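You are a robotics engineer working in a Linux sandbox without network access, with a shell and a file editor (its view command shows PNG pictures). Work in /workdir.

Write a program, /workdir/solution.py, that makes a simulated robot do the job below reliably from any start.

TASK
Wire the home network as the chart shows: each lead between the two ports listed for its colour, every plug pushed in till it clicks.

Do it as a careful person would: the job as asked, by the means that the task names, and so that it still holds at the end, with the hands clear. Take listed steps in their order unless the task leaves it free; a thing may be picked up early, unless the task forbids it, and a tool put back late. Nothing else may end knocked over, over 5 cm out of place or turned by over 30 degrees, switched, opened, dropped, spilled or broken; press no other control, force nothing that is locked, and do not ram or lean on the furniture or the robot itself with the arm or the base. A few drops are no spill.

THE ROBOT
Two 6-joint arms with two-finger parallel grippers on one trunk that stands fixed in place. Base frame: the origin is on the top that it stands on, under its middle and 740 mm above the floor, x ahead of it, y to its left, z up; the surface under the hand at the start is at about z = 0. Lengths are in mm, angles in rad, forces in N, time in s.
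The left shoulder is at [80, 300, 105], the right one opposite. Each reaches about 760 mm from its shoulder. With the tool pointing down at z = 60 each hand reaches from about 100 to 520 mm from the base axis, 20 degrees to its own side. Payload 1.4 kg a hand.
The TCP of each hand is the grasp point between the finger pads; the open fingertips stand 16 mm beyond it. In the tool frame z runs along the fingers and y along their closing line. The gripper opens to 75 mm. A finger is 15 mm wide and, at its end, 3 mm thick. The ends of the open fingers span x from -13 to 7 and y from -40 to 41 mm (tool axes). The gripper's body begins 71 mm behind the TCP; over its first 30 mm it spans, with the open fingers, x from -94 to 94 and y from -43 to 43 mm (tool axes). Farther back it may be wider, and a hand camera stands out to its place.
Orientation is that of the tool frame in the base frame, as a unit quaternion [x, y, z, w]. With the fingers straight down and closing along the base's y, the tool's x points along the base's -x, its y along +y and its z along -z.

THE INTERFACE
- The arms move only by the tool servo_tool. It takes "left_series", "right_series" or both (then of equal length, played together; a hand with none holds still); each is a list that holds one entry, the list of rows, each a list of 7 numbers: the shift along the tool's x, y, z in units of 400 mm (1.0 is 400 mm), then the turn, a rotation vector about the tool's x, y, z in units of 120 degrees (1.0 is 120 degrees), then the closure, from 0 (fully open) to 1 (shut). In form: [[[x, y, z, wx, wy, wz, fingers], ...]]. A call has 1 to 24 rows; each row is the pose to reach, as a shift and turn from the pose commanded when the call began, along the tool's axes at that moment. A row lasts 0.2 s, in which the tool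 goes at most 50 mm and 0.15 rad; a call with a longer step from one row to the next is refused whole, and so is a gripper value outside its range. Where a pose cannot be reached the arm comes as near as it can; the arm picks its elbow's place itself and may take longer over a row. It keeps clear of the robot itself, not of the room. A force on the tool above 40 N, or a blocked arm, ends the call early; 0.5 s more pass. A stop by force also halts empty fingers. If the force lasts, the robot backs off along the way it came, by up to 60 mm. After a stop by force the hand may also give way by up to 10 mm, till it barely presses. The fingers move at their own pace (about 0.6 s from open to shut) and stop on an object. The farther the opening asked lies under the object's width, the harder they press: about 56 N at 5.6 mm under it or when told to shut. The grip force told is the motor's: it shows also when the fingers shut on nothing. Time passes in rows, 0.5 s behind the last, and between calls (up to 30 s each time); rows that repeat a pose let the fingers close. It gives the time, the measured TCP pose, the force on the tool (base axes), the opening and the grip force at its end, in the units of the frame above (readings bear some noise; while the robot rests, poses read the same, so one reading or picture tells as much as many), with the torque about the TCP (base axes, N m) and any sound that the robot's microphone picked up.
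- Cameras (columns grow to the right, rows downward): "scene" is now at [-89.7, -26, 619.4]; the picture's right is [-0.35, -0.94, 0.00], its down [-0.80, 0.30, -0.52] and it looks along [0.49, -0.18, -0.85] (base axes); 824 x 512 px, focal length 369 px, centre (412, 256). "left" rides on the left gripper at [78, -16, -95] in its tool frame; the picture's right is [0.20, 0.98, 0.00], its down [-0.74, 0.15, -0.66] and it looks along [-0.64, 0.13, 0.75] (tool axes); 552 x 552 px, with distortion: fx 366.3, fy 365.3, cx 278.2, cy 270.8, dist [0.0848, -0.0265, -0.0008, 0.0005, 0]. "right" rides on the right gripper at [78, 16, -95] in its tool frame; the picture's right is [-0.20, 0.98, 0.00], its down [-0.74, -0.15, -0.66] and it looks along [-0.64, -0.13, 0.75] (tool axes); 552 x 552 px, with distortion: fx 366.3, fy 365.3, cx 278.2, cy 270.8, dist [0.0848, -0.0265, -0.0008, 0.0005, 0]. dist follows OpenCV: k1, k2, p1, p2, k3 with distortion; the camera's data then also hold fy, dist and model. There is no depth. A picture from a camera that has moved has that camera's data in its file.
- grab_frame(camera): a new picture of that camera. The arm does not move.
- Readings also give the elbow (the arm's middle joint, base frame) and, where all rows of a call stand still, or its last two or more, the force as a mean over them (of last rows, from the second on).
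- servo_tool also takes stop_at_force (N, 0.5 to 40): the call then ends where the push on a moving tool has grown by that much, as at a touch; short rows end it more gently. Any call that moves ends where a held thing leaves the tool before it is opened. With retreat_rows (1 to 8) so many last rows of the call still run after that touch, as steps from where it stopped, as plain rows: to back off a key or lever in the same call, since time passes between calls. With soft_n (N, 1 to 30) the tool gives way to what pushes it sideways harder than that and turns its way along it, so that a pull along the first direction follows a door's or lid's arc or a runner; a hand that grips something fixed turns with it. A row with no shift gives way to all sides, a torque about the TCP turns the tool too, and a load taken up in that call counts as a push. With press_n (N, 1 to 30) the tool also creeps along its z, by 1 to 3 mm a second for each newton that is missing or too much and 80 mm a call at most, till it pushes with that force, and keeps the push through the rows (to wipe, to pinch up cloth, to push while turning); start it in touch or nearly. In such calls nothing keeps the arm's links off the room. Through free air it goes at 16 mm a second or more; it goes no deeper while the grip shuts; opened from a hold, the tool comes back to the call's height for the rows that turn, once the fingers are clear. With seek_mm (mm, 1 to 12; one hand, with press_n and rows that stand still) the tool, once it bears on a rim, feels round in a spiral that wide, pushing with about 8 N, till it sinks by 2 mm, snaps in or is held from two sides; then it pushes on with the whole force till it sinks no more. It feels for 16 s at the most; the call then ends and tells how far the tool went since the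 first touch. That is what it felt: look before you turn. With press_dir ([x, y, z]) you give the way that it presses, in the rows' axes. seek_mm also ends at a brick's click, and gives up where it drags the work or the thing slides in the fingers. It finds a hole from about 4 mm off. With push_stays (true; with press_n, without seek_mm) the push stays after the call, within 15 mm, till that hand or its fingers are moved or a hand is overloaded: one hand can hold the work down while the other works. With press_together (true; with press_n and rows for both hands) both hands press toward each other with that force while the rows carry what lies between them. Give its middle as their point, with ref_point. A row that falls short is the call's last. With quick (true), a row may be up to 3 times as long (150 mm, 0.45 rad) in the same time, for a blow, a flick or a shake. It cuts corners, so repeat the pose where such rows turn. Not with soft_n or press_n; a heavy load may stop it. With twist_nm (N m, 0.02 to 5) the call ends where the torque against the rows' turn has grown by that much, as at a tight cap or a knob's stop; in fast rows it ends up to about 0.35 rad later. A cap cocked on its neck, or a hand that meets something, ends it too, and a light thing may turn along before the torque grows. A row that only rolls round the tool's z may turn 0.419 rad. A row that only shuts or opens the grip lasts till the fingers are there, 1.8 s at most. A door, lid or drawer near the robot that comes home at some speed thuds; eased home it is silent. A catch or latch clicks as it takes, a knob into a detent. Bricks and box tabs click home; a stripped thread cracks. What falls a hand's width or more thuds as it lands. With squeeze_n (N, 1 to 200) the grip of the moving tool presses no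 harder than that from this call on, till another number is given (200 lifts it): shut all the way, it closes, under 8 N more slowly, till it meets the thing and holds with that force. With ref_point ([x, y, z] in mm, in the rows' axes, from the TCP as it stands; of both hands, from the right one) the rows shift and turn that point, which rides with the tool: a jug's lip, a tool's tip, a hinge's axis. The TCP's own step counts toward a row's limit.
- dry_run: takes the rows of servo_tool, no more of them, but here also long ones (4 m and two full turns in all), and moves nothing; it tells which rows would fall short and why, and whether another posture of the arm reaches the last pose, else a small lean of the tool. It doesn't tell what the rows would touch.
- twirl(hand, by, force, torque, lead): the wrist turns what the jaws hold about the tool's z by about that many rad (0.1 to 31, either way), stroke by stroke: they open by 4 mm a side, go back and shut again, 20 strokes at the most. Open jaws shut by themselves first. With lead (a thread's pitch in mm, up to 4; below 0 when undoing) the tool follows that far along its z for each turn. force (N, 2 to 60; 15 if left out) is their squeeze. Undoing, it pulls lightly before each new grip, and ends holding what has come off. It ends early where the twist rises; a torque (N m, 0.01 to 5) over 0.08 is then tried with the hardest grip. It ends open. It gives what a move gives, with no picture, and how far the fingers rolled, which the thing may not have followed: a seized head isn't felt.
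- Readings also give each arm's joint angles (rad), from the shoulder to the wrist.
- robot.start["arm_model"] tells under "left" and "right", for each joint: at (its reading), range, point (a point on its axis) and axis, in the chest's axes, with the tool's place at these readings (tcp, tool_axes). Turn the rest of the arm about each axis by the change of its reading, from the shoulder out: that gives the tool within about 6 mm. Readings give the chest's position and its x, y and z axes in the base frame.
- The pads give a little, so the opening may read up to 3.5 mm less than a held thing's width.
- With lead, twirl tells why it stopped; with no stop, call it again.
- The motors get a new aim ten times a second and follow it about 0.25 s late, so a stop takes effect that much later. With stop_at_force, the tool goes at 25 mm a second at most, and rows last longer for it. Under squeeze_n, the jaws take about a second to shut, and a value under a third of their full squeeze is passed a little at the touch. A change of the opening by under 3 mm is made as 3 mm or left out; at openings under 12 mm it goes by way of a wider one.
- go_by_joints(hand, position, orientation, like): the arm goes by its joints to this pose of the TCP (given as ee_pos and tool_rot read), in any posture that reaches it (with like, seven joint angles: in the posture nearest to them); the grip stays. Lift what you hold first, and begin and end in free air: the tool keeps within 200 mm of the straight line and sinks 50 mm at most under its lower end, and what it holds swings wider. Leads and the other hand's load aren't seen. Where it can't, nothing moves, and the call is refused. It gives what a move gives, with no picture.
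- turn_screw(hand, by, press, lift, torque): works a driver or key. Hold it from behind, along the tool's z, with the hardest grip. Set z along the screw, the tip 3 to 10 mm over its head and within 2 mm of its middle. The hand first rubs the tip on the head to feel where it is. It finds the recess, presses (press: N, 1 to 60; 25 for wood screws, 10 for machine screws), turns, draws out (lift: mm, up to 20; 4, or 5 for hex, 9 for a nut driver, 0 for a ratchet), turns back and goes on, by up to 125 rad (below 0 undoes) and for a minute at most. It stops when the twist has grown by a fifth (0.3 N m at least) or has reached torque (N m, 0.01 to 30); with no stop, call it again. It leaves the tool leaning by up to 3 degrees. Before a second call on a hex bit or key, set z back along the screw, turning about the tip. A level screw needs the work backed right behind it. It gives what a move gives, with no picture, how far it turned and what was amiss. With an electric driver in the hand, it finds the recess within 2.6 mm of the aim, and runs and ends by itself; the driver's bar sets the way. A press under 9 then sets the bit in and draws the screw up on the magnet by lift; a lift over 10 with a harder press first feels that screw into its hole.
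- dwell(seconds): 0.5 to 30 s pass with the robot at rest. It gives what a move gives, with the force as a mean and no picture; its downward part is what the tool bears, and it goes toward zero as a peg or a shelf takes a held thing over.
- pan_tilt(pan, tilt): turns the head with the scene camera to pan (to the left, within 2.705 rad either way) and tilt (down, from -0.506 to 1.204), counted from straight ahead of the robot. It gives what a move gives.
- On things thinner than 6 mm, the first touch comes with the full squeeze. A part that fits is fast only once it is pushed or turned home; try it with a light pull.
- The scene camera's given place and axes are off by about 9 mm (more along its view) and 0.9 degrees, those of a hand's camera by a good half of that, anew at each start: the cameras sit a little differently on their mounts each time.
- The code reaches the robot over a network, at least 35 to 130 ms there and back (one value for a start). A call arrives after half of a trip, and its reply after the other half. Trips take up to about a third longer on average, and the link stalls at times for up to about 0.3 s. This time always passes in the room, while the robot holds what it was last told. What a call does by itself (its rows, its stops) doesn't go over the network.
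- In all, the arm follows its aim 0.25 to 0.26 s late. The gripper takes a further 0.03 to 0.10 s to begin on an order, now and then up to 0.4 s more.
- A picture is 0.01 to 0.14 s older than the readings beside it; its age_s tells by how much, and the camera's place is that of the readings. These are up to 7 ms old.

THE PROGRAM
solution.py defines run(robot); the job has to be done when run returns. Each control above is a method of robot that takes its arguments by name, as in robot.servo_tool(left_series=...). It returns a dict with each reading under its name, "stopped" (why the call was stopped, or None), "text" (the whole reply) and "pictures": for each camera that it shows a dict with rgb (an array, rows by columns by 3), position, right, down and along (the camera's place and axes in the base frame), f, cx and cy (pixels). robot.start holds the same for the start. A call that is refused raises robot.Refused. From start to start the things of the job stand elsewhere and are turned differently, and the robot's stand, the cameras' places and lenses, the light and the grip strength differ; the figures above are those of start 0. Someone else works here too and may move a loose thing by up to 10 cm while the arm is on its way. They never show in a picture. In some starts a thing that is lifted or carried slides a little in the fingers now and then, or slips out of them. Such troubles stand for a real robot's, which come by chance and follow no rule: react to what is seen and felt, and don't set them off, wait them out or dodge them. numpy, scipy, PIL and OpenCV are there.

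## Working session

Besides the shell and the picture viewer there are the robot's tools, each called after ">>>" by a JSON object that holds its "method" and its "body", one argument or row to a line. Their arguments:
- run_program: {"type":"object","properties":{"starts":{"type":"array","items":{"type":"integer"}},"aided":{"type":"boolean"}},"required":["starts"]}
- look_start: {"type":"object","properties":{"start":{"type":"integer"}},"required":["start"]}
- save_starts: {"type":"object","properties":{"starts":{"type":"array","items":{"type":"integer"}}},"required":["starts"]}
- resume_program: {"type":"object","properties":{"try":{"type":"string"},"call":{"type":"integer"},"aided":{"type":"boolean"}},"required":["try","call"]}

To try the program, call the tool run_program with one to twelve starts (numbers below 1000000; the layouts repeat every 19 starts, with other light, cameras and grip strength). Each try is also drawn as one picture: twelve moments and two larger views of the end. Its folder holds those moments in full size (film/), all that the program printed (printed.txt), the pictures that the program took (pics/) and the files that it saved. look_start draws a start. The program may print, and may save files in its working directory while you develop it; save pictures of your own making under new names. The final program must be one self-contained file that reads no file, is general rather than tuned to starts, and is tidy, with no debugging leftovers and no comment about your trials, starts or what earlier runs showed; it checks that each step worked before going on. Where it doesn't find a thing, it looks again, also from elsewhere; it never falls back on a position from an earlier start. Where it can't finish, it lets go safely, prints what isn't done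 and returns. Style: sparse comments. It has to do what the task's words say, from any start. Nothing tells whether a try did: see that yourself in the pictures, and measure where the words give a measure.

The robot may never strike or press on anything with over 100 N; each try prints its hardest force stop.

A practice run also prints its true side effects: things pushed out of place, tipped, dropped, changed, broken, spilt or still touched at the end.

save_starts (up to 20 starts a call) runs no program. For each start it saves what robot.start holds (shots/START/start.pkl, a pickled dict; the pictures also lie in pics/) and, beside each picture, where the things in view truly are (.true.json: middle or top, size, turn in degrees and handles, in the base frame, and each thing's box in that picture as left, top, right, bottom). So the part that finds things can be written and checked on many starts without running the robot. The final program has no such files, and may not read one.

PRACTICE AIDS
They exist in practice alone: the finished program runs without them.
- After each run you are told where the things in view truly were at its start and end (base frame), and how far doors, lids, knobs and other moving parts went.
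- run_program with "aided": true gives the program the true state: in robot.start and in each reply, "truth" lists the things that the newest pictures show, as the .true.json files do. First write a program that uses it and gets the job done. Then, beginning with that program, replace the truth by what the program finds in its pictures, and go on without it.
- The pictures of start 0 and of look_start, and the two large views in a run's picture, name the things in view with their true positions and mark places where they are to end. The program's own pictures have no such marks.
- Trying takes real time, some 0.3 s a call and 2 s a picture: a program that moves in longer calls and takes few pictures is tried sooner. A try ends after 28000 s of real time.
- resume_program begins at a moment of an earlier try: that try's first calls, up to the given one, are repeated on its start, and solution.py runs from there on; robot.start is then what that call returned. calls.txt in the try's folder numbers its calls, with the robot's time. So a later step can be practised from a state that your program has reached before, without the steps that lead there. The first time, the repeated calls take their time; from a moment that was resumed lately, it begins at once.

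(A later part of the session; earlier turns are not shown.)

```bash
cd /workdir && cat src/g_hand*
```

```text
# ---------------------------------------------------------------- what a hand does with a plug

TILT = 30 * DEG
CRUISE = 78.0
CORD = 5.5
ASKANCE = 55 * DEG
# Holds, each the fingers' tilt and the hand's turn against the plug. The firm ones can push it home.
FIRM = [(TILT, a * DEG) for a in (0, 22, -22)]
LIGHT = [(8 * DEG, a * DEG) for a in (0, 25, -25, 180)]
# Places for the pads, each how far ahead of the body's rear, how far off the table, and how poor a choice it is.
AT_REAR = [(d, 0, 0.1 * abs(d)) for d in (0, -2, 2, 4, 6)]
ANYWHERE = (AT_REAR + [(d, 0, 1.0) for d in (9, 12, 15)] + [(d, 5, 2.8 + 0.03 * d) for d in (0, 4, 8, 12)]
            + [(d, 0, 3.0) for d in (-26, -31, -36, -41)])
UPRIGHT, ON_SIDE, INVERTED = range(3)


class Cramped(Mishap):
    """The plug cannot be taken as it lies."""


class Unseated(Mishap):
    """The plug did not go home."""


def raised(T, z):
    return shift(0, 0, max(z - T[2, 3], 0)) @ T


def level(plug):
    return shift(*plug[:3, 3]) @ turn(heading(plug))


def lying(colour, x, y, yaw=0.0):
    return shift(x, y, shape_of(colour).rest) @ turn(yaw)


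def grasp_pose(colour, plug, hold=FIRM[0], along=0.0, aside=0.0):
    """The tool with its pads so far ahead of the rear of the plug's body, and down to its underside."""
    shape = shape_of(colour)
    pads = shift(*carry(plug, (shape.back + 7.5 + along, 0, 0))) @ turn(heading(plug) + hold[1])
    tilt = hold[0] + np.clip(plug[2, 0], -0.35, 0.07)
    return pads @ hand_pose((-5, aside, -shape.rest), 0, tilt) @ shift(-5, 0, -16)


class Surroundings:
    """What lies round a plug, on a half-millimetre grid.

    The cords of plugged leads are off the table near the row. Dark tells whether the black lead may be near.
    """

    def __init__(self, view, colour, plug, plugged, dark):
        self.shape = shape = shape_of(colour)
        xs, ys = np.arange(-100, 20, 0.5), np.arange(-40, 40.1, 0.5)
        x, y = np.meshgrid(xs, ys, indexing="ij")
        points = grid_on(level(plug), xs, ys, 3 - shape.rest)
        half = np.where(x > shape.back, shape.body[1] / 2, np.where(x > -shape.length, 4.2, CORD / 2))
        foreign = [other for other in HUES if other != colour]
        self.covered = clutter(view, grid_on(plug, xs[80:200], ys[76:85], 4), foreign).sum() > 40

        hidden = view.hidden.copy()
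        for box in (shape.nose_box, shape.body_box):
            view.hide(carry(inv(view.T) @ plug, corners(box + [[-0.5], [0.5]])))
        same, bright, white, black = (clutter(view, points, colours) for colours in ([colour], HUES, ["white"], ["black"]))
        rise = ramp(points[..., :1], -140, -50) * (0, 0, 24)
        hung = {other for port, other in plugged.items() if abs(PORTS[port] - plug[1, 3]) < 80} - {colour, "black"}
        hanging = np.any([clutter(view, points + k * rise, [other]) for k in (0.5, 0.75, 1) for other in hung]
                         + [points[..., 0] > -3], 0) & (rise[..., 2] > 4)
        view.hidden = hidden

        def thick(mask, radius):
            return cv2.morphologyEx(np.uint8(mask), cv2.MORPH_OPEN, disc(radius)) > 0

        own = (np.abs(y) < half) & (x < 0)
        # What is dark right beside a lead is its shadow.
        black &= dark & (cv2.dilate(np.uint8(bright | white | own), disc(11)) == 0)
        self.own = own | thick(same & bright & (np.abs(y) < half + 2 + 6 * ramp(-x, 40, 70)), 1)
        near = cv2.dilate(np.uint8(self.own), disc(2)) > 0
        self.high = (thick(bright & ~near | black, 8) | thick(white | hanging, 2)) & ~near
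        self.low = thick(bright | black, 2) & ~near | self.high

    def fingers(self, hold, places):
        """The best of these places, then the fingers' offset to the left, their opening and the room that they have."""
        span, across = np.meshgrid(np.arange(-11, 5.5) if hold in FIRM else np.arange(-7, 7.5), np.arange(-28, 28.1, 0.5))
        offsets, options = across[:, 0], []
        for along, above, cost in places:
            others = self.high if above else self.low
            room = 0.5 * cv2.distanceTransform(np.uint8(~(self.own | others)), cv2.DIST_L2, 3)
            spots = carry(shift(self.shape.back + 7.5 + along) @ turn(hold[1]), np.dstack([span, across, 0 * span]))
            spots = 2 * (spots[..., 1::-1] + (40, 100))
            # The jaws must not sweep anything else in.
            met = offsets[sample(np.float32(others), spots).max(1) > 0.5]
            beyond = (offsets >= met[met >= 0].min(initial=99)) | (offsets <= met[met <= 0].max(initial=-99))
            free = np.minimum(sample(room, spots).min(1) - 1.7, np.where(beyond, -2, 5.5))
            merit = free - 0.12 * np.abs(np.abs(offsets) - (9 if along > -10 else 5))
            left, right = (np.where(side * offsets > 0, merit, -np.inf).argmax() for side in (1, -1))
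            least = min(free[left], free[right])
            options.append((min(merit[left], merit[right]) - cost - 4 * (least < 0.3), along, above,
                            (offsets[left] + offsets[right]) / 2, offsets[left] - offsets[right] - 3.2, least))
        return max(options)[1:]


class Hand(Arm):
    gripped, covered = 0.0, False

    def go(self, *targets, **how):
        """A move through free air."""
        self.move(*targets, **how)
        self.check()
        if np.abs((self.aim - self.q) / LAG).max() > 5:
            self.regain()

    def check(self):
        if self.held is not None and self.width < max(self.gripped - 1.5, 0.7):
            self.gripped = self.width
            if self.width < 0.7:
                self.held = None
            self.regain()
            raise Mishap("the plug slipped")
        if self.stopped:
            self.regain()
            raise Mishap("the arm was stopped")

    def travel(self, target, height=CRUISE, **how):
        self.go(raised(self.tool(), height), raised(target, height), target, **how)

    def within_reach(self, x, y, z, yaw=0.0, tilt=14 * DEG):
        """The nearest pose to this one that the arm can take."""
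        x = min(x, -45)
        for dx, dy in sorted(np.mgrid[-80:81:20, -100:101:20].reshape(2, -1).T.tolist(), key=np.linalg.norm):
            tool = hand_pose((x + dx, y + dy, z), yaw, tilt)
            if x + dx <= -45 and self.reaches(tool):
                return tool
        raise Mishap("out of reach")

    def takes(self, colour, plug, hold=FIRM[0], along=0.0):
        grasp = grasp_pose(colour, plug, hold, along)
        return self.reaches(grasp) and self.reaches(shift(0, 0, 55) @ grasp)

    def withdraw(self):
        """Goes to its own side, out of the other hand's way."""
        home = hand_pose((*carry(self.base, (300, 345 if self.side == "left" else -345, 0))[:2], 150), 0, 12 * DEG)
        if np.linalg.norm((self.tool() - home)[:3, 3]) > 30:
            try:
                self.go(raised(self.tool(), CRUISE), home, pace=40, rest=0)
            except Mishap:
                self.play([self.joints(T, self.chain.at)[0] for T in (raised(self.tool(), 150), home)])
                self.check()

    def calibrate(self, poses):
        """Finds the camera's place on the hand and the arm's errors. Gives the pictures."""
        shots = []
        for x, y, z, yaw, tilt in poses:
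            self.go(self.within_reach(x, y, z, yaw * DEG, tilt * DEG), pace=40, rest=3)
            shots.append((self.picture(), self.q))
        brightest = View(self.robot.start["pictures"][self.side])
        brightest.rgb = np.max([brightest.rgb] + [view.rgb for view, _ in shots], 0)
        self.mount = fit_mount(brightest, self.width, self.told_mount)[0]
        for k, (view, self.q) in enumerate(shots):
            hide_fingers(view, self.mount, self.width)
            start, guess = None, self.tool() @ self.mount
            if k < 2:
                at = shift(*guess[:3, 3])
                start = find_row(view, [at @ turn(a * DEG, 0, b * DEG) @ shift(dx) @ inv(at) @ guess
                                        for a in (-4, 0, 4) for b in (-3, 0, 3) for dx in (-15, 0, 15)], (40, 30), 6)[0]
            view.placed = self.sight(view, True, start)
            balance(view)
        return [view for view, _ in shots]

    def close_look(self, learn=True, both=False):
        view = self.look(learn)
        hide_fingers(view, self.mount, self.width, both)
        view.tool = view.T @ inv(self.mount)
        return view

    def hover(self, colour, plug, hold):
        """Looks at a plug from just above it. Gives the picture and the plug's pose."""
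        self.travel(shift(0, 0, 32) @ grasp_pose(colour, plug, hold), settle=True)
        view = self.close_look(both=True)
        plug, good = fit_lying(view, colour, plug)
        if good.sum() < max(16, 0.4 * len(good)):
            raise Mishap("the plug is not there")
        return view, plug

    def flank(self, colour, plug, side):
        """Looks at the left or right of a plug that lies on its side. Positive if its latch is there."""
        self.opening = 60
        view, plug = self.hover(colour, plug, (TILT, -side * ASKANCE))
        plug = plug @ turn(0, 0, -side * 90 * DEG)
        return latch_aside(view, fit_plug(view, colour, plug, plug, (2, 2, 2, 0.1, 0.04, 0.06), FINE, 4)[0])

    def descend(self, grasp, careful):
        """Lowers the open fingers. False if they come to rest on something."""
        if careful or abs((inv(grasp) @ self.tool())[1, 3]) > 3:
            self.go(shift(0, 0, 22) @ grasp, pace=8, settle=True)
        self.move(shift(0, 0, 18) @ grasp, shift(0, 0, -0.5) @ grasp, pace=6)
        return self.tool()[2, 3] < grasp[2, 3] + 5.5

    def shut(self):
        self.grip(0, 5)
        self.gripped = self.width

    def pick(self, colour, plug, hold, dark, places=AT_REAR):
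        """Takes hold of a plug. Tells which way up it lies."""
        shape = shape_of(colour)
        self.opening = 32
        view, plug = self.hover(colour, plug, hold)
        around = Surroundings(view, colour, plug, self.plugged, dark)
        along, above, aside, opening, room = around.fingers(hold, places)
        if room < 0.5 and places is AT_REAR:
            raise Cramped("no room for the fingers")
        self.opening, self.covered = opening if room > -1 else opening + 3, around.covered
        plug = self.tool() @ inv(view.tool) @ plug
        for dodge in np.array([0, 1.8, -1.8]) * np.copysign(1, aside):
            grasp = shift(0, 0, above * shape.rest / 6) @ grasp_pose(colour, plug, hold, along, aside - dodge)
            if self.descend(grasp, room < 3.5 or dodge):
                break
        guess, on_body, latch = inv(self.tool()) @ plug, along > -10, 0.0
        if on_body:
            view = self.close_look(learn=False, both=True)
            guess = view.tool @ guess
            plug = fit_plug(view, colour, guess, guess, (2, 2, 2, 0.03, 0.02, 0.04), (6,) + FINE, 10)[0]
            guess, latch = inv(view.tool) @ plug, latch_up(view, plug)
        self.shut()
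        if not (shape.body[2] - 2.5 < self.width < shape.body[1] + 0.3 if on_body else 1 < self.width < 8.5):
            self.let_go(self.width + 10)
            raise Mishap("the grip missed")
        # The jaws centre the plug and square it to themselves.
        pivot = shift(shape.back + 7.5 + along)
        guess = guess @ pivot
        axis, across = unit(guess[:3, 0] * (1, 0, 1)), np.array([0, np.sign(guess[1, 1]), 0])
        guess = pose(np.array([axis, across, np.cross(axis, across)]).T, guess[:3, 3] * (1, 0, 1))
        self.held, self.colour = guess @ inv(pivot), colour
        if on_body:
            view = self.close_look(learn=False)
            self.refit(view)
            latch += latch_up(view, view.tool @ self.held)
        return ON_SIDE if self.width < shape.body[1] - 2 else INVERTED if latch < 2 and shape is NETWORK else UPRIGHT

    def holding(self, plug):
        """The tool's pose for the held plug to be here."""
        return plug @ inv(self.held)

    def bring(self, *places, pace=22):
        """Lifts the held plug, from under a cord if need be, and carries it through those of these poses that are in reach."""
        here = self.tool() @ self.held
        drawn = self.holding(shift(*(-40 * level(here)[:2, 0]), 1) @ here)
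        if self.covered and self.reaches(drawn):
            self.go(drawn, raised(drawn, CRUISE), pace=12, rest=0)
        else:
            self.go(shift(0, 0, 30) @ self.tool(), pace=12, rest=0)
        tools = [self.holding(plug) for plug in places]
        self.go(*[tool for tool in tools[:-1] if self.reaches(tool)], tools[-1], pace=pace, rest=0)

    def let_go(self, opening):
        self.held = None
        self.grip(opening)
        self.move(raised(shift(0, 0, 25) @ self.tool(), CRUISE), pace=15, rest=0)
        if self.stopped:
            self.regain()

    def lay(self, plug):
        # The hand's body clears the table only up to a certain tilt.
        plug = plug @ turn(0, max(np.arccos(np.clip(-self.holding(plug)[2, 2], -1, 1)) - 35 * DEG, 0))
        self.go(self.holding(shift(0, 0, 14) @ plug), self.holding(plug), pace=10)
        self.let_go(self.width + 10)

    def roll_route(self, colour, plug, side, landings):
        """Poses that turn a plug about a quarter over to that side, above the first of these places that allows it."""
        held = inv(grasp_pose(colour, plug, LIGHT[0])) @ plug
        body = corners(np.array([[-94, -43, -101], [94, 43, -71]]))
        trials = np.mgrid[:len(landings), -60:61:15, 66:85:6].reshape(3, -1).T
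        for k, yaw, roll in trials[np.argsort(trials[:, 0] + np.abs(trials[:, 1] - heading(plug) / DEG) - 3 * trials[:, 2])]:
            flat = shift(*middle_of(landings[k])[:2]) @ turn(yaw * DEG) @ shift(22)
            end = flat @ turn(0, 0, -side * roll * DEG)
            low = carry(end @ inv(held), body)
            if low[:, 0].max() > (-50 if self.plugged else -20) or not TABLE[2] < carry(end @ inv(held), (0, 0, -250))[1] < TABLE[3]:
                continue
            end = shift(0, 0, max(16 - low[:, 2].min(), 30)) @ end
            route = [raised(flat @ shift(0, -40 * side), 75), raised(shift(*-20 * side * flat[:3, 1]) @ end, 100), end]
            if all(self.reaches(T @ inv(held), 0.25) for T in route[::-1]):
                return route
        return None

    def roll(self, route):
        self.bring(*route, pace=16)
        self.go(self.holding(route[-1]))
        self.held = None
        self.grip(40, 4)
        back = self.tool() @ shift(0, 0, -25)
        self.go(back, shift(0, 0, 40) @ back, pace=10, rest=0)
        self.go(self.within_reach(*carry(route[-1], (-40, 0, 0))[:2], 120), pace=25, rest=0)

    def refit(self, view):
        """Finds the plug between the fingers anew, also where it has slid. Gives the share of its edges that fit."""
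        guess = view.tool @ self.held
        plug, _, good = fit_plug(view, self.colour, guess, guess, (0.6, 0.3, 0.6, 0.01, 0.02, 0.012), FINE)
        share = good.sum() / max(len(good), 1)
        if share < 0.55:
            slid, _, better = fit_plug(view, self.colour, guess, guess, (3, 0.3, 3, 0.01, 0.1, 0.012), (6,) + FINE, 16)
            if better.sum() > max(1.25 * good.sum(), 0.55 * len(better)):
                plug, share = slid, better.mean()
        self.held = inv(view.tool) @ plug
        return share

    def offset(self, port):
        """Where the held plug's nose is seen to be, from the port's mouth."""
        return (inv(seat(port, 0)) @ self.close_look(learn=False).tool @ self.held)[:3, 3]

    def rock(self, port, force, depth, cycles=3, thrust=0.0):
        """Pushes the held plug on, rocking it from side to side. Thrust along the fingers adds to what the wrist can give."""
        tool = self.holding(seat(port, depth))
        q = self.joints(tool)[0]
        push, twisting = self.bearing(q, np.eye(6)[0]), self.bearing(q, 1100 * np.eye(6)[5])
        push *= min(force, ((0.45 - np.abs(twisting)) / np.abs(push)).min())
        T, J = self.chain.forward(q + self.error[6:12])
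        push += thrust * T[:3, 2] @ J[:3] / STIFFNESS
        return self.play([q - SAG + push + way * twisting for way in (1, 1, -1, -1) * cycles + (0,)])

    def ease(self, port, depth):
        q = self.joints(self.holding(seat(port, depth)))[0]
        self.play([q - SAG + self.bearing(q, 2 * np.eye(6)[0]) + SHAKE * a for a in (1.5, -1.2, 0.9, 0)])

    def enter(self, port):
        """Sets the held plug's nose into the port."""
        self.go(self.holding(shift(0, 0, 25) @ seat(port, -18)), self.holding(seat(port, -10)), pace=15)
        share = self.refit(self.close_look())
        if share < 0.35 or abs(np.arccos(-self.holding(np.eye(4))[2, 2]) - TILT) > 15 * DEG:
            raise Mishap("the plug has shifted between the fingers")
        lean, last = np.zeros(2), np.full(2, np.inf)
        for dither in [(0, 0), (0, 0), (0, 1.5), (0, -1.5), (1.5, 0), (-1.5, 0), (0, 3), (0, -3)]:
            back, ahead = (self.holding(seat(port, depth) @ shift(0, *lean + dither)) for depth in (-7, 3.5))
            aims, q = self.path((back, 4), (ahead, 2.5))
            self.play(aims + [aims[-1] + self.bearing(q, np.array([f, 0, 0, 0, 0, 0])) for f in (0, 1.5, 3.5, 3.5)])
            self.check()
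            seen = self.offset(port)
            depth, miss = seen[0], seen[1:]
            if np.linalg.norm(miss) > 9:
                break
            if depth > 1.2 or np.linalg.norm(miss) < 1.5 or np.linalg.norm(miss - last) < 0.4:
                self.rock(port, 12, 5, 2)
                deeper = self.offset(port)[0]
                if self.clicked or deeper > max(depth + 1.5, 2) or deeper > 4:
                    return
            lean, last = np.clip(lean - 0.8 * (miss - dither), -5, 5), miss
        raise Unseated("the plug missed its port")

    def press(self, port, forces):
        """Pushes the plug on till it clicks."""
        home = shape_of(self.colour).nose[0]
        for force, thrust in forces:
            if self.clicked or not self.rock(port, force, home - 2, 3, thrust):
                break
        self.ease(port, home if self.clicked else home - 4)

    def push_home(self, port, colour, tilt):
        """Takes a half-seated plug with the hand low behind it, which gives a harder push, and presses it on."""
        shape = shape_of(colour)
        plug = seat(port, shape.nose[0] - 4)
        grasp = grasp_pose(colour, plug, (tilt, 0.0), -1)
        self.held = None
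        self.grip(shape.body[1] + 10)
        self.go(shift(0, 0, 16) @ grasp, pace=10, settle=True)
        self.look()
        self.go(grasp, pace=5)
        self.shut()
        self.held, self.colour = inv(self.close_look(learn=False).tool) @ plug, colour
        self.check()
        self.press(port, [(24, 3), (30, 7), (30, 11), (30, 0)])

    def finish(self, port, colour):
        for tilt in (44, 48):
            if not self.clicked:
                self.push_home(port, colour, tilt * DEG)
        if not self.clicked:
            raise Unseated("no click")
        self.plugged[port] = colour
        self.let_go(self.width + 11)

    def plug_in(self, port):
        self.clicked = False
        self.enter(port)
        self.press(port, [(18, 4), (24, 7), (24, 11)])
        self.finish(port, self.colour)

    def put_down(self):
        """Lays down what the hand holds, well back from the row. Gives that place."""
        here = self.tool() @ self.held
        target = lying(self.colour, min(here[0, 3], -60), here[1, 3], heading(here))
        with suppress(Mishap):
            if here[0, 3] > -30 and here[2, 3] > 15:
                self.go(self.holding(shift(-30 - here[0, 3]) @ here), pace=6)
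            self.lay(target)
        if self.held is not None:
            self.let_go(self.width + 10)
        return target
```

```bash
cd /workdir && cat src/a_geom.py src/b_edges.py src/c_fingers.py
```

```text
"""Wires the home network: nine leads, each between the two ports that the chart lists.

Lengths are in mm. Poses are 4x4 matrices. The row frame stands on the table under the middle
of the switch's face: x into the devices, y to the left, z up. A plug's frame is at the tip of
its nose: x the way it points, z toward its latch.
"""
from contextlib import contextmanager, suppress

import cv2
import numpy as np
from scipy.ndimage import gaussian_filter1d
from scipy.spatial.transform import Rotation

CHART = {
    "red": ("modem LAN", "firewall WAN"),
    "yellow": ("firewall LAN", "switch 1"),
    "green": ("switch 3", "panel B"),
    "orange": ("switch 4", "panel A"),
    "blue": ("switch 5", "panel D"),
    "pink": ("switch 6", "panel E"),
    "purple": ("switch 7", "panel C"),
    "teal": ("switch 8", "server LAN"),
    "black": ("server USB", "backup USB"),
}

# The equipment: each port's y, and each device's left and right y, height and colour.
PORTS = {
    "modem LAN": 289.8, "firewall WAN": 215.4, "firewall LAN": 179.1,
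    **{f"switch {i + 1}": 109.2 - 31.2 * i for i in range(8)},
    **{f"panel {c}": -173.0 - 31.2 * i for i, c in enumerate("ABCDE")},
    "server LAN": -360.8, "server USB": -397.1, "backup USB": -467.8,
}
DEVICES = {
    "modem": (322.8, 256.0, 54.4, (215, 215, 215)),
    "firewall": (245.9, 147.9, 54.4, (190, 35, 35)),
    "switch": (137.7, -138.0, 54.3, (30, 70, 160)),
    "panel": (-148.3, -322.6, 54.3, (30, 30, 32)),
    "server": (-332.9, -425.0, 83.2, (115, 120, 128)),
    "backup": (-435.6, -499.0, 54.1, (200, 200, 205)),
}
PORT_Z = 27.5
PORT_FRAME = (18.7, 16.8)
PORT_HOLE = {False: (13.0, 9.0), True: (13.1, 5.5)}

DEG = np.pi / 180


def unit(v):
    v = np.asarray(v, float)
    return v / np.maximum(np.linalg.norm(v, axis=-1, keepdims=True), 1e-12)


def pose(rot=None, pos=(0, 0, 0)):
    T = np.eye(4)
    if rot is not None:
        T[:3, :3] = rot
    T[:3, 3] = pos
    return T


def shift(x=0.0, y=0.0, z=0.0):
    return pose(None, (x, y, z))


def twist(v):
    """The pose of a six-vector: shift, then rotation vector."""
    return pose(cv2.Rodrigues(np.asarray(v[3:6], float))[0], v[:3])


def untwist(T):
    return np.r_[T[:3, 3], Rotation.from_matrix(T[:3, :3]).as_rotvec()]


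def turn(yaw=0.0, pitch=0.0, roll=0.0):
    return pose(Rotation.from_euler("ZYX", [yaw, pitch, roll]).as_matrix())


def angles(T):
    return Rotation.from_matrix(T[:3, :3]).as_euler("ZYX")


def inv(T):
    return pose(T[:3, :3].T, -T[:3, :3].T @ T[:3, 3])


def carry(T, points):
    return np.asarray(points, float) @ T[:3, :3].T + T[:3, 3]


def wrap(a):
    return (a + np.pi) % (2 * np.pi) - np.pi


def sample(image, uv):
    flat = np.asarray(uv, np.float32).reshape(-1, uv.shape[-2], 2)
    out = cv2.remap(image, flat, None, cv2.INTER_LINEAR, borderMode=cv2.BORDER_REPLICATE)
    return out.reshape(uv.shape[:-1] + image.shape[2:])


class View:
    """A picture, turned upright, with its lens and the camera's pose in the frame in use."""

    def __init__(self, picture):
        self.rgb = np.asarray(picture["rgb"])
        self.size = np.array(self.rgb.shape[1::-1])
        self.focal = np.array([picture["f"], picture.get("fy", picture["f"])], float)
        self.centre = np.array([picture["cx"], picture["cy"]], float)
        self.dist = np.array(picture.get("dist", np.zeros(5)), float)
        axes = np.array([picture["right"], picture["down"], picture["along"]], float).T
        self.on_hand = "dist" in picture
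        if self.on_hand:
            self.rgb = self.rgb[::-1, ::-1]
            self.centre = self.size - 1 - self.centre
            self.dist = self.dist * [1, 1, -1, -1, 1]
            axes = axes * [-1, -1, 1]
        self.rgb = np.ascontiguousarray(self.rgb, np.float32)
        self.told = pose(Rotation.from_matrix(axes).as_matrix(), picture["position"])
        self.T = self.told
        self.hidden = np.zeros(self.rgb.shape[:2], np.uint8)

    def pixels(self, X):
        depth = np.maximum(X[..., 2], 1.0)
        x, y = X[..., 0] / depth, X[..., 1] / depth
        k1, k2, p1, p2, k3 = self.dist
        r2 = np.minimum(x * x + y * y, 1.6)
        gain = 1 + r2 * (k1 + r2 * (k2 + r2 * k3))
        u = x * gain + 2 * p1 * x * y + p2 * (r2 + 2 * x * x)
        v = y * gain + 2 * p2 * x * y + p1 * (r2 + 2 * y * y)
        return np.stack([u, v], -1) * self.focal + self.centre

    def project(self, points):
        return self.pixels(carry(inv(self.T), points))

    def on_plane(self, uv, z):
        K = np.array([[self.focal[0], 0, self.centre[0]], [0, self.focal[1], self.centre[1]], [0, 0, 1]])
        xy = cv2.undistortPoints(np.asarray(uv, float).reshape(-1, 1, 2), K, self.dist)[:, 0]
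        rays = np.c_[xy, np.ones(len(xy))] @ self.T[:3, :3].T
        return self.T[:3, 3] + rays * ((z - self.T[2, 3]) / np.minimum(rays[:, 2], -1e-3))[:, None]

    def shows(self, uv, margin=3):
        inside = ((uv > margin) & (uv < self.size - 1 - margin)).all(-1)
        at = np.clip(np.round(uv), 0, self.size - 1).astype(int)
        return inside & (self.hidden[at[..., 1], at[..., 0]] == 0)

    def hide(self, X):
        """Marks what lies behind the hull of these points, given in the camera's frame."""
        if X[:, 2].min() > 10:
            hull = cv2.convexHull(np.round(np.clip(self.pixels(X), -4000, 4000)).astype(np.int32))
            cv2.fillConvexPoly(self.hidden, hull, 1)
            cv2.polylines(self.hidden, [hull], True, 1, 2)


# ---------------------------------------------------------------- fitting outlines to a picture

class Outline:
    """Points on a thing's edges, each with the edge's direction, the way outward, a kind and a spread in pixels."""

    def __init__(self):
        self.parts = []

    def line(self, a, b, out, kind, count, spread=0.45):
        a, b = np.asarray(a, float), np.asarray(b, float)
        steps = np.linspace(0.12, 0.88, count)[:, None]
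        each = np.ones((count, 1))
        self.parts.append(np.hstack([a + steps * (b - a), each * unit(b - a), each * [*out, kind, spread]]))

    def array(self):
        return np.vstack(self.parts)


def across(view, T, edges):
    """Where the edge points fall in the picture, and the outward normals there."""
    uv = view.pixels(carry(T, edges[:, :3]))
    along = view.pixels(carry(T, edges[:, :3] + 0.1 * edges[:, 3:6])) - uv
    out = view.pixels(carry(T, edges[:, :3] + 0.1 * edges[:, 6:9])) - uv
    normal = unit(along[:, ::-1] * [1, -1])
    return uv, normal * np.where((normal * out).sum(1) < 0, -1, 1)[:, None]


def fit_outline(view, T, outline, respond, prior, sigma, reaches, pivot):
    """Refines T (thing to camera) by its edges.

    The prior pose has the spread sigma (or that covariance) about pivot, a frame of the thing.
    Gives the pose, its information about pivot, the edge points in view and which of them fit.
    """
    back = inv(pivot)
    weight = np.linalg.inv(sigma if np.ndim(sigma) == 2 else np.diag(np.square(sigma)))
    x = untwist(inv(prior @ pivot) @ T @ pivot)
    info, edges, good = weight, np.zeros((0, 11)), np.zeros(0, bool)
    for reach in reaches:
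        edges = outline(T)
        uv, normal = across(view, T, edges)
        seen = view.shows(uv) & view.shows(uv + 2 * normal) & view.shows(uv - 2 * normal)
        edges, uv, normal = edges[seen], uv[seen], normal[seen]
        good = np.zeros(len(edges), bool)
        if len(edges) < 6:
            break
        steps = np.arange(-reach - 3, reach + 3.01, 0.5)
        strength = respond(view, uv[:, None] + normal[:, None] * steps[:, None], edges[:, 9].astype(int))
        strength, steps = strength[:, 5:-5], steps[5:-5]
        peak = (strength[:, 1:-1] >= strength[:, :-2]) & (strength[:, 1:-1] > strength[:, 2:])
        merit = peak * strength[:, 1:-1] * np.exp(-0.5 * (steps[1:-1] / reach) ** 2)
        k, rows = merit.argmax(1) + 1, np.arange(len(edges))
        a, b, c = strength[rows, k - 1], strength[rows, k], strength[rows, k + 1]
        found = (merit.max(1) > 0) & (b > 1)
        offset = steps[k] + 0.25 * np.clip((a - c) / np.minimum(a - 2 * b + c, -1e-9), -1, 1)
        target = (uv * normal).sum(1) + offset

        def misfit(v):
            return (view.pixels(carry(prior @ pivot @ twist(v) @ back, edges[:, :3])) * normal).sum(1) - target

        r = misfit(x)
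        J = np.array([(misfit(x + 1e-4 * e) - r) / 1e-4 for e in np.eye(6)]).T
        dx = np.zeros(6)
        for scale in np.geomspace(reach, max(0.5, reach / 4), 6):
            w = found * np.minimum(b / 3, 1) / (1 + ((r + J @ dx) / scale) ** 2) ** 2 / edges[:, 10] ** 2
            info = J.T @ (J * w[:, None]) + weight
            dx = -np.linalg.solve(info, J.T @ (w * r) + weight @ x)
        x = x + dx
        good = found & (np.abs(r + J @ dx) < 0.9)
        T = prior @ pivot @ twist(x) @ back
    return T, info, edges, good


def best_shift(view, T, edges, respond, reach):
    """T, shifted across the picture by up to so many pixels to where its edges show best."""
    uv, normal = across(view, T, edges)
    seen = view.shows(uv)
    if seen.sum() < 6:
        return T
    edges, uv, normal = edges[seen], uv[seen], normal[seen]
    far = np.ceil(1.5 * reach) + 3
    steps = np.arange(-far, far + 0.01, 0.5)
    strength = np.tanh(respond(view, uv[:, None] + normal[:, None] * steps[:, None], edges[:, 9].astype(int)) / 3)
    strength = gaussian_filter1d(np.maximum(strength, 0), 2, axis=1) / edges[:, 10:]
    moves = np.mgrid[-reach:reach + 1, -reach:reach + 1].reshape(2, -1).T
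    at = np.round(2 * (normal @ moves.T + far)).astype(int)
    score = np.take_along_axis(strength, at, 1).sum(0) * (1 - 0.12 * (moves ** 2).sum(1) / reach ** 2)
    return shift(*moves[score.argmax()] * np.median(carry(T, edges[:, :3])[:, 2]) / view.focal) @ T


def slope(values):
    """Change per pixel along profiles that are sampled every half pixel."""
    return 2 * gaussian_filter1d(values, 1.2, axis=1, order=1, mode="nearest")


# ---------------------------------------------------------------- the row of devices

HOLE, FRAME, CASE = range(3)


def row_outline():
    o = Outline()
    for name, y in PORTS.items():
        shapes = [(HOLE, PORT_HOLE["USB" in name])]
        if name.split()[0] not in ("modem", "backup"):
            shapes.append((FRAME, PORT_FRAME))
        for kind, (w, h) in shapes:
            for s in (-1, 1):
                z = PORT_Z + s * h / 2
                o.line((0, y - w / 2, z), (0, y + w / 2, z), (0, 0, s), kind, 5)
                side = y + s * w / 2
                o.line((0, side, PORT_Z - h / 2), (0, side, PORT_Z + h / 2), (0, s, 0), kind, 4)
    for left, right, height, _ in DEVICES.values():
        count = int((left - right) / 9)
        o.line((0, left + 3, height), (0, right - 3, height), (0, 0, 1), CASE, count, 2.0)
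        o.line((0, left + 3, 1), (0, right - 3, 1), (0, 0, -1), CASE, count, 2.0)
        o.line((0, left, 0), (0, left, height), (0, 1, 0), CASE, 7, 1.5)
        o.line((0, right, 0), (0, right, height), (0, -1, 0), CASE, 7, 1.5)
    return o.array()


ROW_EDGES = row_outline()


def row_response(view, uv, kind):
    rgb = sample(view.rgb, uv)
    port = slope(np.log(rgb.mean(-1) + 25)) * np.where(kind == HOLE, 1, -1)[:, None]
    return np.where((kind == CASE)[:, None], np.linalg.norm(slope(np.log(rgb + 25)), axis=-1) / 1.4, port) / 0.035


def face_features(rgb):
    light = cv2.GaussianBlur(np.log(rgb.mean(-1) + 25), (0, 0), 0.9)
    dz, dy = np.gradient(light)
    share = rgb / (rgb.sum(-1, keepdims=True) + 30)
    red = np.clip((share[..., 0] - 0.4) / 0.12, 0, 1)
    blue = np.clip((share[..., 2] - 0.45) / 0.08, 0, 1)
    return np.dstack([np.tanh(dy * 8), np.tanh(dz * 8), 0.3 * (2 * red - 1), 0.3 * (2 * blue - 1)]).astype(np.float32)


def face_template():
    """The row's face at 1 mm a pixel, from y = 340 and z = 60 on."""
    image = np.full((240, 3440, 3), (70, 85, 100), np.float32)

    def paint(y, z, w, h, colour):
        corner = np.round(4 * np.array([340.5 - y - w / 2, 60.5 - z - h / 2])).astype(int)
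        image[max(corner[1], 0):corner[1] + round(4 * h), corner[0]:corner[0] + round(4 * w)] = colour

    for left, right, height, colour in DEVICES.values():
        paint((left + right) / 2, 35, left - right, 70, colour)
    for name, y in PORTS.items():
        paint(y, PORT_Z, *PORT_FRAME, (170, 175, 180))
        paint(y, PORT_Z, *PORT_HOLE["USB" in name], (30, 32, 35))
    return face_features(cv2.resize(image, None, fx=0.25, fy=0.25, interpolation=cv2.INTER_AREA))


FACE = face_template()


def search_row(view, guesses, reach):
    """Camera poses in the row frame, the best first, from guesses shifted in y and z."""
    z, y = np.meshgrid(np.arange(60 + reach[1], -reach[1], -1.0), np.arange(340 + reach[0], -520 - reach[0], -1.0),
                       indexing="ij")
    grid = np.dstack([0 * y, y, z])
    found = []
    for T in guesses:
        X = carry(inv(T), grid)
        uv = view.pixels(X)
        valid = view.shows(uv) & (X[..., 2] > 40)
        score = cv2.matchTemplate(face_features(sample(view.rgb, uv)) * valid[..., None], FACE, cv2.TM_CCORR)
        for _ in range(2):
            _, top, _, (du, dv) = cv2.minMaxLoc(score)
            found.append((top, shift(0, du - reach[0], dv - reach[1]) @ T))
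            score[:, max(du - 15, 0):du + 16] = -np.inf
    return [T for _, T in sorted(found, key=lambda pair: -pair[0])]


def fit_row(view, start, prior, sigma, pivot, reaches, search=0):
    """The camera pose in the row frame, by the row's edges. Pivot is a frame of the camera."""
    near = carry(inv(start), ROW_EDGES[:, :3])[:, 2] > 40
    sideways = (start[1, 3] - ROW_EDGES[:, 1]) * ROW_EDGES[:, 7] > 0
    edges = ROW_EDGES[near & ~(sideways & (ROW_EDGES[:, 9] == CASE))]
    T = best_shift(view, inv(start), edges, row_response, search) if search else inv(start)
    T, info, edges, good = fit_outline(view, T, lambda T: edges, row_response, inv(prior), sigma, reaches, prior @ pivot)
    return inv(T), info, good[edges[:, 9] != CASE], good[edges[:, 9] == CASE]


def row_agreement(view, T):
    """How well the picture matches the row's face, seen from the camera pose T."""
    z, y = np.meshgrid(np.arange(60, 0, -1.0), np.arange(340, -520, -1.0), indexing="ij")
    X = carry(inv(T), np.dstack([0 * y, y, z]))
    uv = view.pixels(X)
    valid = (view.shows(uv) & (X[..., 2] > 40))[..., None]
    seen, known = face_features(sample(view.rgb, uv)) * valid, FACE * valid
    return (seen * known).sum() / (np.linalg.norm(seen) * np.linalg.norm(known) + 1e-6)


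def find_row(view, guesses, reach, tries):
    """The camera pose in the row frame and its agreement, where the guesses are rough."""
    fits = [fit_row(view, T, T, [15, 15, 15, 0.03, 0.02, 0.04], inv(T), [5, 4, 3, 2, 2, 1.5] if view.on_hand
                    else [2, 2, 2, 1.5, 1.5])[0] for T in search_row(view, guesses, reach)[:tries]]
    scores = [row_agreement(view, T) for T in fits]
    return fits[int(np.argmax(scores))], max(scores)


# ---------------------------------------------------------------- the fingers in the hand's picture

def finger_points(side, width, points):
    """Tool-frame points from (x, distance outward of the pad, z)."""
    return np.array([(x, side * (width / 2 + t), z) for x, t, z in points], float)


def finger_outline(width):
    o = Outline()
    for s in (-1, 1):
        near, far, knee, root, corner, ridge, top = finger_points(s, width, [
            (5, 0, 16), (-5, 0, 16), (-16, 0, 4.6), (-45.7, 0, -38), (5, 2.8, 16), (7.1, 6.4, -13.1), (7.6, 19.3, -45)])
        o.line(near, far, (0, 0, 1), 0, 6)
        o.line(far, knee, (-1, 0, 0), 0, 8)
        o.line(knee, root, (-1, 0, 0), 0, 10)
        o.line(near, corner, (1, 0, 1), 0, 4)
        o.line(corner, ridge, (0, s, 0), 0, 10)
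        o.line(ridge, top, (0, s, 0), 0, 10)
    return o.array()


def finger_response(view, uv, kind):
    return slope(np.log(sample(view.rgb, uv).max(-1) + 25)) / 0.05


def fit_mount(view, width, told):
    """The camera's pose in the tool frame, by the open fingers, and the share of edges that fit."""
    edges = finger_outline(width)
    dv, du = np.gradient(cv2.GaussianBlur(np.log(view.rgb.max(-1) + 25), (0, 0), 1.5))
    gradient = np.dstack([du, dv])
    moves = np.mgrid[-44:45, -44:45].reshape(2, -1).T
    best = (-np.inf, None)
    for depth in range(-15, 16, 3):
        T = shift(0, 0, depth) @ inv(told)
        uv, normal = across(view, T, edges)
        score = np.tanh(10 * (sample(gradient, uv + moves[:, None]) * normal).sum(-1)).sum(1)
        if score.max() > best[0]:
            best = (score.max(), shift(*moves[score.argmax()] * T[2, 3] / view.focal) @ T)
    T, _, edges, good = fit_outline(view, best[1], lambda T: edges, finger_response, inv(told),
                                    [6, 6, 6, 0.01, 0.01, 0.01], [6, 4, 3, 2, 1.5], told)
    return inv(T), good.mean()


def hide_fingers(view, mount, width, both=True):
    """Marks what the hand hides. Of a thing between the fingers, only the camera's side is hidden."""
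    view.hidden[:] = 0
    view.hidden[:100] = 1
    lower = [(5, 0.2, 16), (-5, 0.2, 16), (5, 2.8, 16), (-5, 2.8, 16), (-16, 0.2, 4.6)]
    middle = [(7.1, 0.9, -13.1), (7.1, 6.4, -13.1), (-28.3, 0, -13.1), (-28.3, 4, -13.1)]
    upper = [(8, 1.5, -45), (7.6, 19.3, -45), (-50, 0, -45), (-50, 15, -45)]
    root = [(10, 0, -71), (10, 28, -71), (-60, 0, -71), (-60, 28, -71)]
    for s in (-1, 1) if both else (np.sign(mount[1, 3]),):
        for part in (lower + middle, middle + upper, upper + root):
            view.hide(carry(inv(mount), finger_points(s, width, part)))
```

```bash
cd /workdir && cat src/d_plugs.py
```

```text
# ---------------------------------------------------------------- plugs in a picture

TABLE_COLOUR = np.array([130, 163, 188], np.float32)
# Each lead's hue, how far it may be off (degrees), and its least saturation.
HUES = {
    "red": (0, 13, 0.45), "orange": (28, 12, 0.42), "yellow": (54, 14, 0.38), "green": (135, 25, 0.35),
    "teal": (182, 14, 0.48), "blue": (219, 16, 0.56), "purple": (272, 24, 0.33), "pink": (326, 21, 0.17),
}


class Shape:
    """A plug's nose and body, each as length, width and height, and its length with the boot."""

    def __init__(self, nose, body, length):
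        self.nose, self.body, self.length = np.array(nose), np.array(body), length
        self.back = -nose[0] - body[0]
        self.nose_box = np.array([[-nose[0], -nose[1] / 2, -nose[2] / 2], [0, nose[1] / 2, nose[2] / 2]])
        self.body_box = np.array([[self.back, -body[1] / 2, -body[2] / 2], [-nose[0], body[1] / 2, body[2] / 2]])
        self.boot_box = np.array([[-length - 20, -4.0, -3.6], [self.back - 0.5, 4.0, 3.6]])
        self.rest = body[2] / 2


NETWORK = Shape((13.0, 11.7, 8.0), (23.6, 14.0, 12.0), 49.0)
USB = Shape((8.1, 11.8, 4.5), (23.7, 15.8, 8.9), 45.0)
NOSE, BODY, GLEAM = range(3)
LYING = (4, 4, 2.5, 0.06, 0.04, 0.15)
FINE = (4, 3, 2, 1.5)


def shape_of(colour):
    return USB if colour == "black" else NETWORK


def ramp(value, low, high):
    return np.clip((value - low) / (high - low), 0, 1)


def balance(view):
    """Finds the gains that give the table its known colour, and each pixel's brightness against its surroundings."""
    v, u = np.mgrid[10:view.size[1]:8, 10:view.size[0]:8].reshape(2, -1)
    spot = view.on_plane(np.c_[u, v], 0)
    rgb = view.rgb[v, u]
    ratio = rgb[:, 2] / (rgb[:, 0] + 1)
    table = ((spot[:, 0] < -5) & (spot[:, 0] > -400) & (spot[:, 1] > -500) & (spot[:, 1] < 420) & (view.hidden[v, u] == 0)
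             & (ratio > 1.12) & (ratio < 2.1) & (rgb[:, 1] > 55))
    view.gain = TABLE_COLOUR / np.median(rgb[table], 0) if table.sum() > 30 else np.ones(3, np.float32)
    light = np.minimum(view.rgb[..., 2] * view.gain[2], 195).astype(np.float32)
    size = 71 if view.on_hand else 17
    around = cv2.morphologyEx(cv2.blur(light, (3, 3)), cv2.MORPH_CLOSE, np.ones((size, size), np.uint8))
    view.shade = (light / (around + 1)).astype(np.float32)


def tones(view, uv):
    """Hue, saturation, brightness and shade, with the table's colour as the standard."""
    full = 253 * view.gain.min()
    rgb = np.minimum(sample(view.rgb, uv) * view.gain, full).astype(np.float32)
    # Glaring pink has more red than the picture holds.
    rgb[..., 0] += np.clip(2 * (rgb[..., 2] - rgb[..., 1]), 0, 45) * ramp(rgb[..., 0] / full, 0.97, 0.995)
    hsv = cv2.cvtColor(rgb.reshape(1, -1, 3), cv2.COLOR_RGB2HSV).reshape(rgb.shape)
    return (*np.moveaxis(hsv, -1, 0), sample(view.shade, uv))


def like_lead(colour, tone):
    hue, saturation, value, shade = tone
    if colour == "black":
        return ramp(shade, 0.6, 0.46) * ramp(saturation * value, 32, 22) * ramp(value, 125, 100)
    middle, spread, least = HUES[colour]
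    off = np.abs((hue - middle + 180) % 360 - 180)
    return ramp(off, spread + 3, spread - 3) * ramp(saturation, least - 0.06, least + 0.06) * ramp(value, 30, 50)


def like_nose(tone):
    _, saturation, value, _ = tone
    return ramp(saturation, 0.27, 0.17) * ramp(value, 100, 140) * (1 - like_lead("pink", tone))


def behind(points, eye, box):
    with np.errstate(divide="ignore", invalid="ignore"):
        a, b = (box[:, None] - points) / (eye - points)
    return np.maximum(np.minimum(a, b).max(1), 0) < np.maximum(a, b).min(1)


def box_outline(box, eye, radius, kind):
    """The silhouette of a box with rounded edges, seen from eye."""
    o = Outline()
    low, high = box[0] + radius, box[1] - radius
    for a in range(3):
        b, c = (a + 1) % 3, (a + 2) % 3
        for sb in (-1, 1):
            for sc in (-1, 1):
                start = low.copy()
                start[b], start[c] = (high if sb > 0 else low)[b], (high if sc > 0 else low)[c]
                if ((eye - start)[b] * sb > 0) == ((eye - start)[c] * sc > 0):
                    continue
                out = unit(np.cross(np.eye(3)[a], eye - start))
                out *= np.sign(out[b] * sb + out[c] * sc)
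                span = np.eye(3)[a] * (high - low)
                o.line(start + radius * out, start + radius * out + span, out, kind, 10 if a == 0 else 8 if a == 1 else 5)
    return o.array()


def plug_outline(shape, T):
    eye = inv(T)[:3, 3]
    body = box_outline(shape.body_box, eye, 1.0, BODY)
    body = body[~behind(body[:, :3], eye, shape.boot_box)]
    if shape is NETWORK:
        nose = box_outline(shape.nose_box, eye, 0.0, NOSE)
        latch = (body[:, 0] > -shape.nose[0] - 1.5) & (np.abs(body[:, 1]) < 3) & (body[:, 2] > 0)
        return np.vstack([nose[~behind(nose[:, :3], eye, shape.body_box + [[-0.5], [0.5]])], body[~latch]])
    # A black side that is seen at a low angle mirrors the table, and the top's rear edge gleams.
    _, wide, high = shape.body_box[1]
    low = (np.abs(body[:, 3]) > 0.9) & (body[:, 2] < 0) & (abs(eye[1]) < 0.4 * np.linalg.norm(eye))
    body[low, 2], body[low, 10] = high - 1.2, 0.9
    gleam = Outline()
    gleam.line((shape.back + 0.4, -wide, high - 0.2), (shape.back + 0.4, wide, high - 0.2), (1, 0, 1), GLEAM, 8, 0.7)
    return np.vstack([body, gleam.array()]) if eye[0] < shape.back else body


def plug_response(colour):
    def respond(view, uv, kind):
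        rgb = sample(view.rgb, uv) * view.gain
        if colour == "black":
            light = np.log(rgb.mean(-1) + 20)
            ridge = smooth(light) - np.maximum(np.roll(smooth(light), 5, 1), np.roll(smooth(light), -5, 1))
            dark = np.roll(smooth(light), 4, 1) < np.percentile(light, 15) + 0.35
            return np.where((kind == BODY)[:, None], slope(light) * dark / 0.025, ridge / 0.04)
        change = slope(rgb)
        tone = tones(view, uv)
        lead, nose = like_lead(colour, tone), like_nose(tone)
        body = np.linalg.norm(change, axis=-1) * (smooth(np.roll(lead, 4, 1) * (1 - np.roll(lead, -4, 1))) > 0.25)
        tip = -change.sum(-1) / 1.7 * (smooth(np.roll(nose, 4, 1)) > 0.25)
        return np.where((kind == BODY)[:, None], body, tip) / 6

    return respond


def smooth(values):
    return gaussian_filter1d(values, 1.5, axis=1, mode="nearest")


def fit_plug(view, colour, start, prior, sigma, reaches, search=0):
    """Refines a plug's pose in the view's frame. Gives the pose, its information and which edge points fit."""
    shape, respond, back = shape_of(colour), plug_response(colour), inv(view.T)
    T = back @ start
    if search:
        T = best_shift(view, T, plug_outline(shape, T), respond, search)
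    T, info, _, good = fit_outline(view, T, lambda T: plug_outline(shape, T), respond, back @ prior, sigma, reaches,
                                   shift(-22))
    return view.T @ T, info, good


def fit_lying(view, colour, plug):
    """Fits a loose plug near this pose. Cords may prop up its rear, its nose or all of it, or tip it over."""
    shape = shape_of(colour)
    plug, _, good = fit_plug(view, colour, plug, plug, LYING, (6,) + FINE, 18)
    best = (1.15 * good.sum(), plug, good)
    lies = [(0, 6, 0), (10, 2.5, 0), (20, 6, 0), (10, 8, 0), (-10, 3, 0), (30, 9, 0), (0, 13, 0)]
    lies += [(0, 5, 45), (0, 5, -45), (0, 5, 90)] * (shape is USB)
    for pitch, rise, roll in lies if good.sum() < 0.8 * len(good) else []:
        middle = view.on_plane(view.project(middle_of(plug)), shape.rest + rise)[0]
        T = shift(*middle) @ turn(heading(plug), pitch * DEG, roll * DEG) @ shift(22)
        T, _, good = fit_plug(view, colour, T, T, LYING, (6,) + FINE, 24)
        best = max(best, (good.sum() / (1.1 if roll else 1), T @ turn(0, 0, -roll * DEG), good), key=lambda fit: fit[0])
    return best[1:]


def plug_probes(shape):
    """Spots in and around a lying plug: its body, boot and nose, and the space beside them and ahead."""
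    def grid(xs, ys, z):
        return np.array([(x, y, z) for x in xs for y in ys], float)

    nose, wide = shape.nose[0], shape.body[1] / 2
    return [grid(np.linspace(shape.back + 2, -nose - 2, 5), (2.2 - wide, 0, wide - 2.2), 1),
            grid(np.linspace(-shape.length - 3, shape.back - 4, 5), (0,), 0),
            grid(np.linspace(-0.55 * nose, -1.5, 3), (-3, 0, 3), 1.5),
            grid(np.linspace(shape.back + 2, -2, 6), (-wide - 4.5, wide + 4.5), 0),
            grid(shape.back - np.array([7, 10, 13]), (-7, 7), 0),
            grid((5, 8, 11), (-2, 0, 2), 0)]


def plug_scores(view, colour, spots):
    """How much a plug seems to lie at each of these (x, y, z, yaw) of its nose."""
    means = []
    c, s = np.cos(spots[:, 3:]), np.sin(spots[:, 3:])
    for k, p in enumerate(plug_probes(shape_of(colour))):
        points = spots[:, None, :3] + np.dstack([c * p[:, 0] - s * p[:, 1], s * p[:, 0] + c * p[:, 1], 0 * c + p[:, 2]])
        uv = view.project(points)
        tone, seen = tones(view, uv), view.shows(uv)
        lead, white = like_lead(colour, tone), like_nose(tone) * (colour != "black")
        like = lead if k < 2 else white if k == 2 else 1 - np.maximum(lead, 0.6 * white)
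        if colour == "black" and k:
            eye = view.T[:3, 3]
            seen &= (points[..., 0] - eye[0]) * eye[2] / (eye[2] - points[..., 2]) + eye[0] < -3
        means.append(np.where(seen, like, 0.3 if k < 3 else 0.8).mean(1) * (k != 1 or points[..., 0].max(1) < -4))
    body, boot, nose, beside, neck, ahead = means
    if colour == "black":
        return body ** 2 * (0.05 + 0.95 * boot) * (0.2 + 0.8 * beside) * (0.4 + 0.6 * neck) * (0.2 + 0.8 * ahead ** 2)
    return body * (0.1 + 0.9 * nose) * (0.55 + 0.45 * boot) * (0.25 + 0.75 * beside) * (0.7 + 0.3 * neck) * (0.7 + 0.3 * ahead)


def find_plugs(view, colour, area, thorough):
    """The plugs of a colour that lie in an area (x from, x to, y from, y to), each with its score."""
    shape, least = shape_of(colour), (0.45 if colour == "black" else 0.22) * (0.65 if thorough else 1)
    x, y = np.meshgrid(np.arange(area[0], min(area[1], -4), 1.5), np.arange(area[2], area[3], 1.5), indexing="ij")
    if min(x.shape) < 3:
        return []
    uv = view.project(np.dstack([x, y, 0 * x + shape.rest]))
    lead = (like_lead(colour, tones(view, uv)) * view.shows(uv)).astype(np.float32)
    thick = cv2.GaussianBlur(lead, (0, 0), 3.5)
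    rough = []
    for _ in range(24 if thorough else 12):
        _, top, _, (j, i) = cv2.minMaxLoc(thick)
        if top < 0.42:
            break
        cv2.circle(thick, (j, i), 7, 0, -1)
        best = np.array([x[i, j], y[i, j], 0.0])
        for steps in [(np.arange(-6, 7, 3), np.arange(-6, 7, 3), np.arange(-180, 180, 12) * DEG),
                      (np.arange(-2, 3), np.arange(-2, 3), np.arange(-9, 10, 3) * DEG)]:
            trials = best + np.array(np.meshgrid(*steps)).reshape(3, -1).T
            reach = shape.nose[0] + shape.body[0] / 2
            spots = np.c_[trials[:, 0] + reach * np.cos(trials[:, 2]), trials[:, 1] + reach * np.sin(trials[:, 2]),
                          np.full(len(trials), shape.rest), trials[:, 2]]
            scores = plug_scores(view, colour, spots)
            near = scores >= 0.98 * scores.max()
            k = scores.argmax()
            near &= np.abs(trials[:, 2] - trials[k, 2]) < 0.4
            best, spot = trials[near].mean(0), spots[near].mean(0)
        if scores[k] > least and spot[0] < 8 and (shape is NETWORK or best[0] < -14):
            rough.append((scores[k], shift(*spot[:3]) @ turn(spot[3])))
    if not view.on_hand:
        return distinct([(score / 2, T) for score, T in rough], 11)
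    found = []
    for score, T in distinct(rough, 2):
        fitted, _, good = fit_plug(view, colour, T, T, LYING, FINE, 5)
        sure = ramp(good.sum() / max(len(good), 36), 0.35, 0.75)
        found.append((score ** 0.5 * (0.2 + 0.8 * sure), fitted if sure > 0.3 else T))
        if thorough and sure < 0.9 and len(found) < 10:
            fitted, good = fit_lying(view, colour, T)
            score = plug_scores(view, colour, np.array([[*fitted[:3, 3], heading(fitted)]]))[0]
            found.append((score ** 0.5 * ramp(good.sum() / max(len(good), 36), 0.25, 0.72), fitted))
    return distinct(found, 11)


def distinct(found, gap):
    kept = []
    for score, T in sorted(found, key=lambda pair: -pair[0]):
        if all(np.linalg.norm(middle_of(T) - middle_of(other)) > gap for _, other in kept):
            kept.append((score, T))
    return kept


def grid_on(plug, xs, ys, z):
    x, y = np.meshgrid(xs, ys, indexing="ij")
    return carry(plug, np.dstack([x, y, 0 * x + z]))


def latch_up(view, plug):
    """Above 1 where a latch shows on top, as a bump in the body's front edge and as a short bar behind that."""
    x, y = np.arange(-32, -5, 0.25), np.arange(-6, 6.1, 0.25)
    rgb = np.log(sample(view.rgb, view.project(grid_on(plug, x, y, NETWORK.rest))) + 20)
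    light = rgb.max(-1)
    paling = gaussian_filter1d(gaussian_filter1d(rgb.min(-1) - light / 2, 2, axis=0, order=1), 2, axis=1)
    weight = np.maximum(paling, 0) ** 3 * (np.abs(x + 13) < 3.5)[:, None] + 1e-15
    front = x @ weight / weight.sum(0)
    ridge = (gaussian_filter1d(light, 2, axis=0) - gaussian_filter1d(light, 8, axis=0))[np.abs(x + 24.2) < 2.2]
    middles = np.array([-0.75, -0.25, 0.25, 0.75])[:, None]
    inner, outer = np.abs(y - middles) < 1.4, np.abs(np.abs(y - middles) - 3.7) < 0.7
    contrast = inner / inner.sum(1)[:, None] - outer / outer.sum(1)[:, None]
    return np.clip((contrast @ front).max() / 0.55, 0, 2) + min(np.abs(contrast @ ridge.T).max() / 0.07, 2)


def latch_aside(view, plug):
    """Above 0 where the latch's long edge shows on a face that is seen askance."""
    x, y = np.arange(-34, -13, 0.25), np.arange(-6, 6.1, 0.2)
    light = np.log(sample(view.rgb, view.project(grid_on(plug, x, y, NETWORK.rest))).max(-1) + 20)
    step = light[np.abs(x + 19) < 4.2].mean(0) - light[np.abs(x + 30.5) < 3.6].mean(0)
    ridge = gaussian_filter1d(step, 1.5) - gaussian_filter1d(step, 6)
    return min(np.abs(ridge[np.abs(y) < 3.5]).max() / 0.015, 3) - 1


def shortfall(view, colour, port):
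    """How far the plug in a port is from home: 0 if that cannot be made out, None if no plug is there."""
    shape = shape_of(colour)
    starts = [seat(port, shape.nose[0] - short) for short in (0, 3, 6)]
    fits = [fit_plug(view, colour, T, T, (4, 0.7, 0.5, 0.01, 0.02, 0.03), FINE) for T in starts]
    plug, _, good = max(fits, key=lambda fit: fit[2].sum())
    uv = view.project(carry(plug, plug_probes(shape)[0]))
    if (view.shows(uv) & (like_lead(colour, tones(view, uv)) < 0.3)).mean() > 0.75:
        return None
    return shape.nose[0] - plug[0, 3] if good.sum() > 18 else 0.0


def heading(plug):
    return np.arctan2(plug[1, 0], plug[0, 0])


def middle_of(plug):
    return carry(plug, (-22, 0, 0))


def seat(port, depth):
    """A plug's pose at this depth in a port."""
    return shift(depth, PORTS[port], PORT_Z + 0.4)


def corners(box):
    return np.array([(x, y, z) for x in box[:, 0] for y in box[:, 1] for z in box[:, 2]])


def hide_plug(view, colour, plug):
    shape = shape_of(colour)
    for box in (shape.body_box, shape.boot_box):
        view.hide(carry(inv(view.T) @ plug, corners(box)))


def clutter(view, points, colours):
    """Whether a lead of these colours shows at each of these points."""
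    uv = view.project(points)
    tone = tones(view, uv)
    like = [like_nose(tone) if colour == "white" else like_lead(colour, tone) for colour in colours]
    return (np.max(like, 0) > 0.5) & view.shows(uv)


def disc(radius):
    return cv2.getStructuringElement(cv2.MORPH_ELLIPSE, (2 * radius + 1,) * 2)
```

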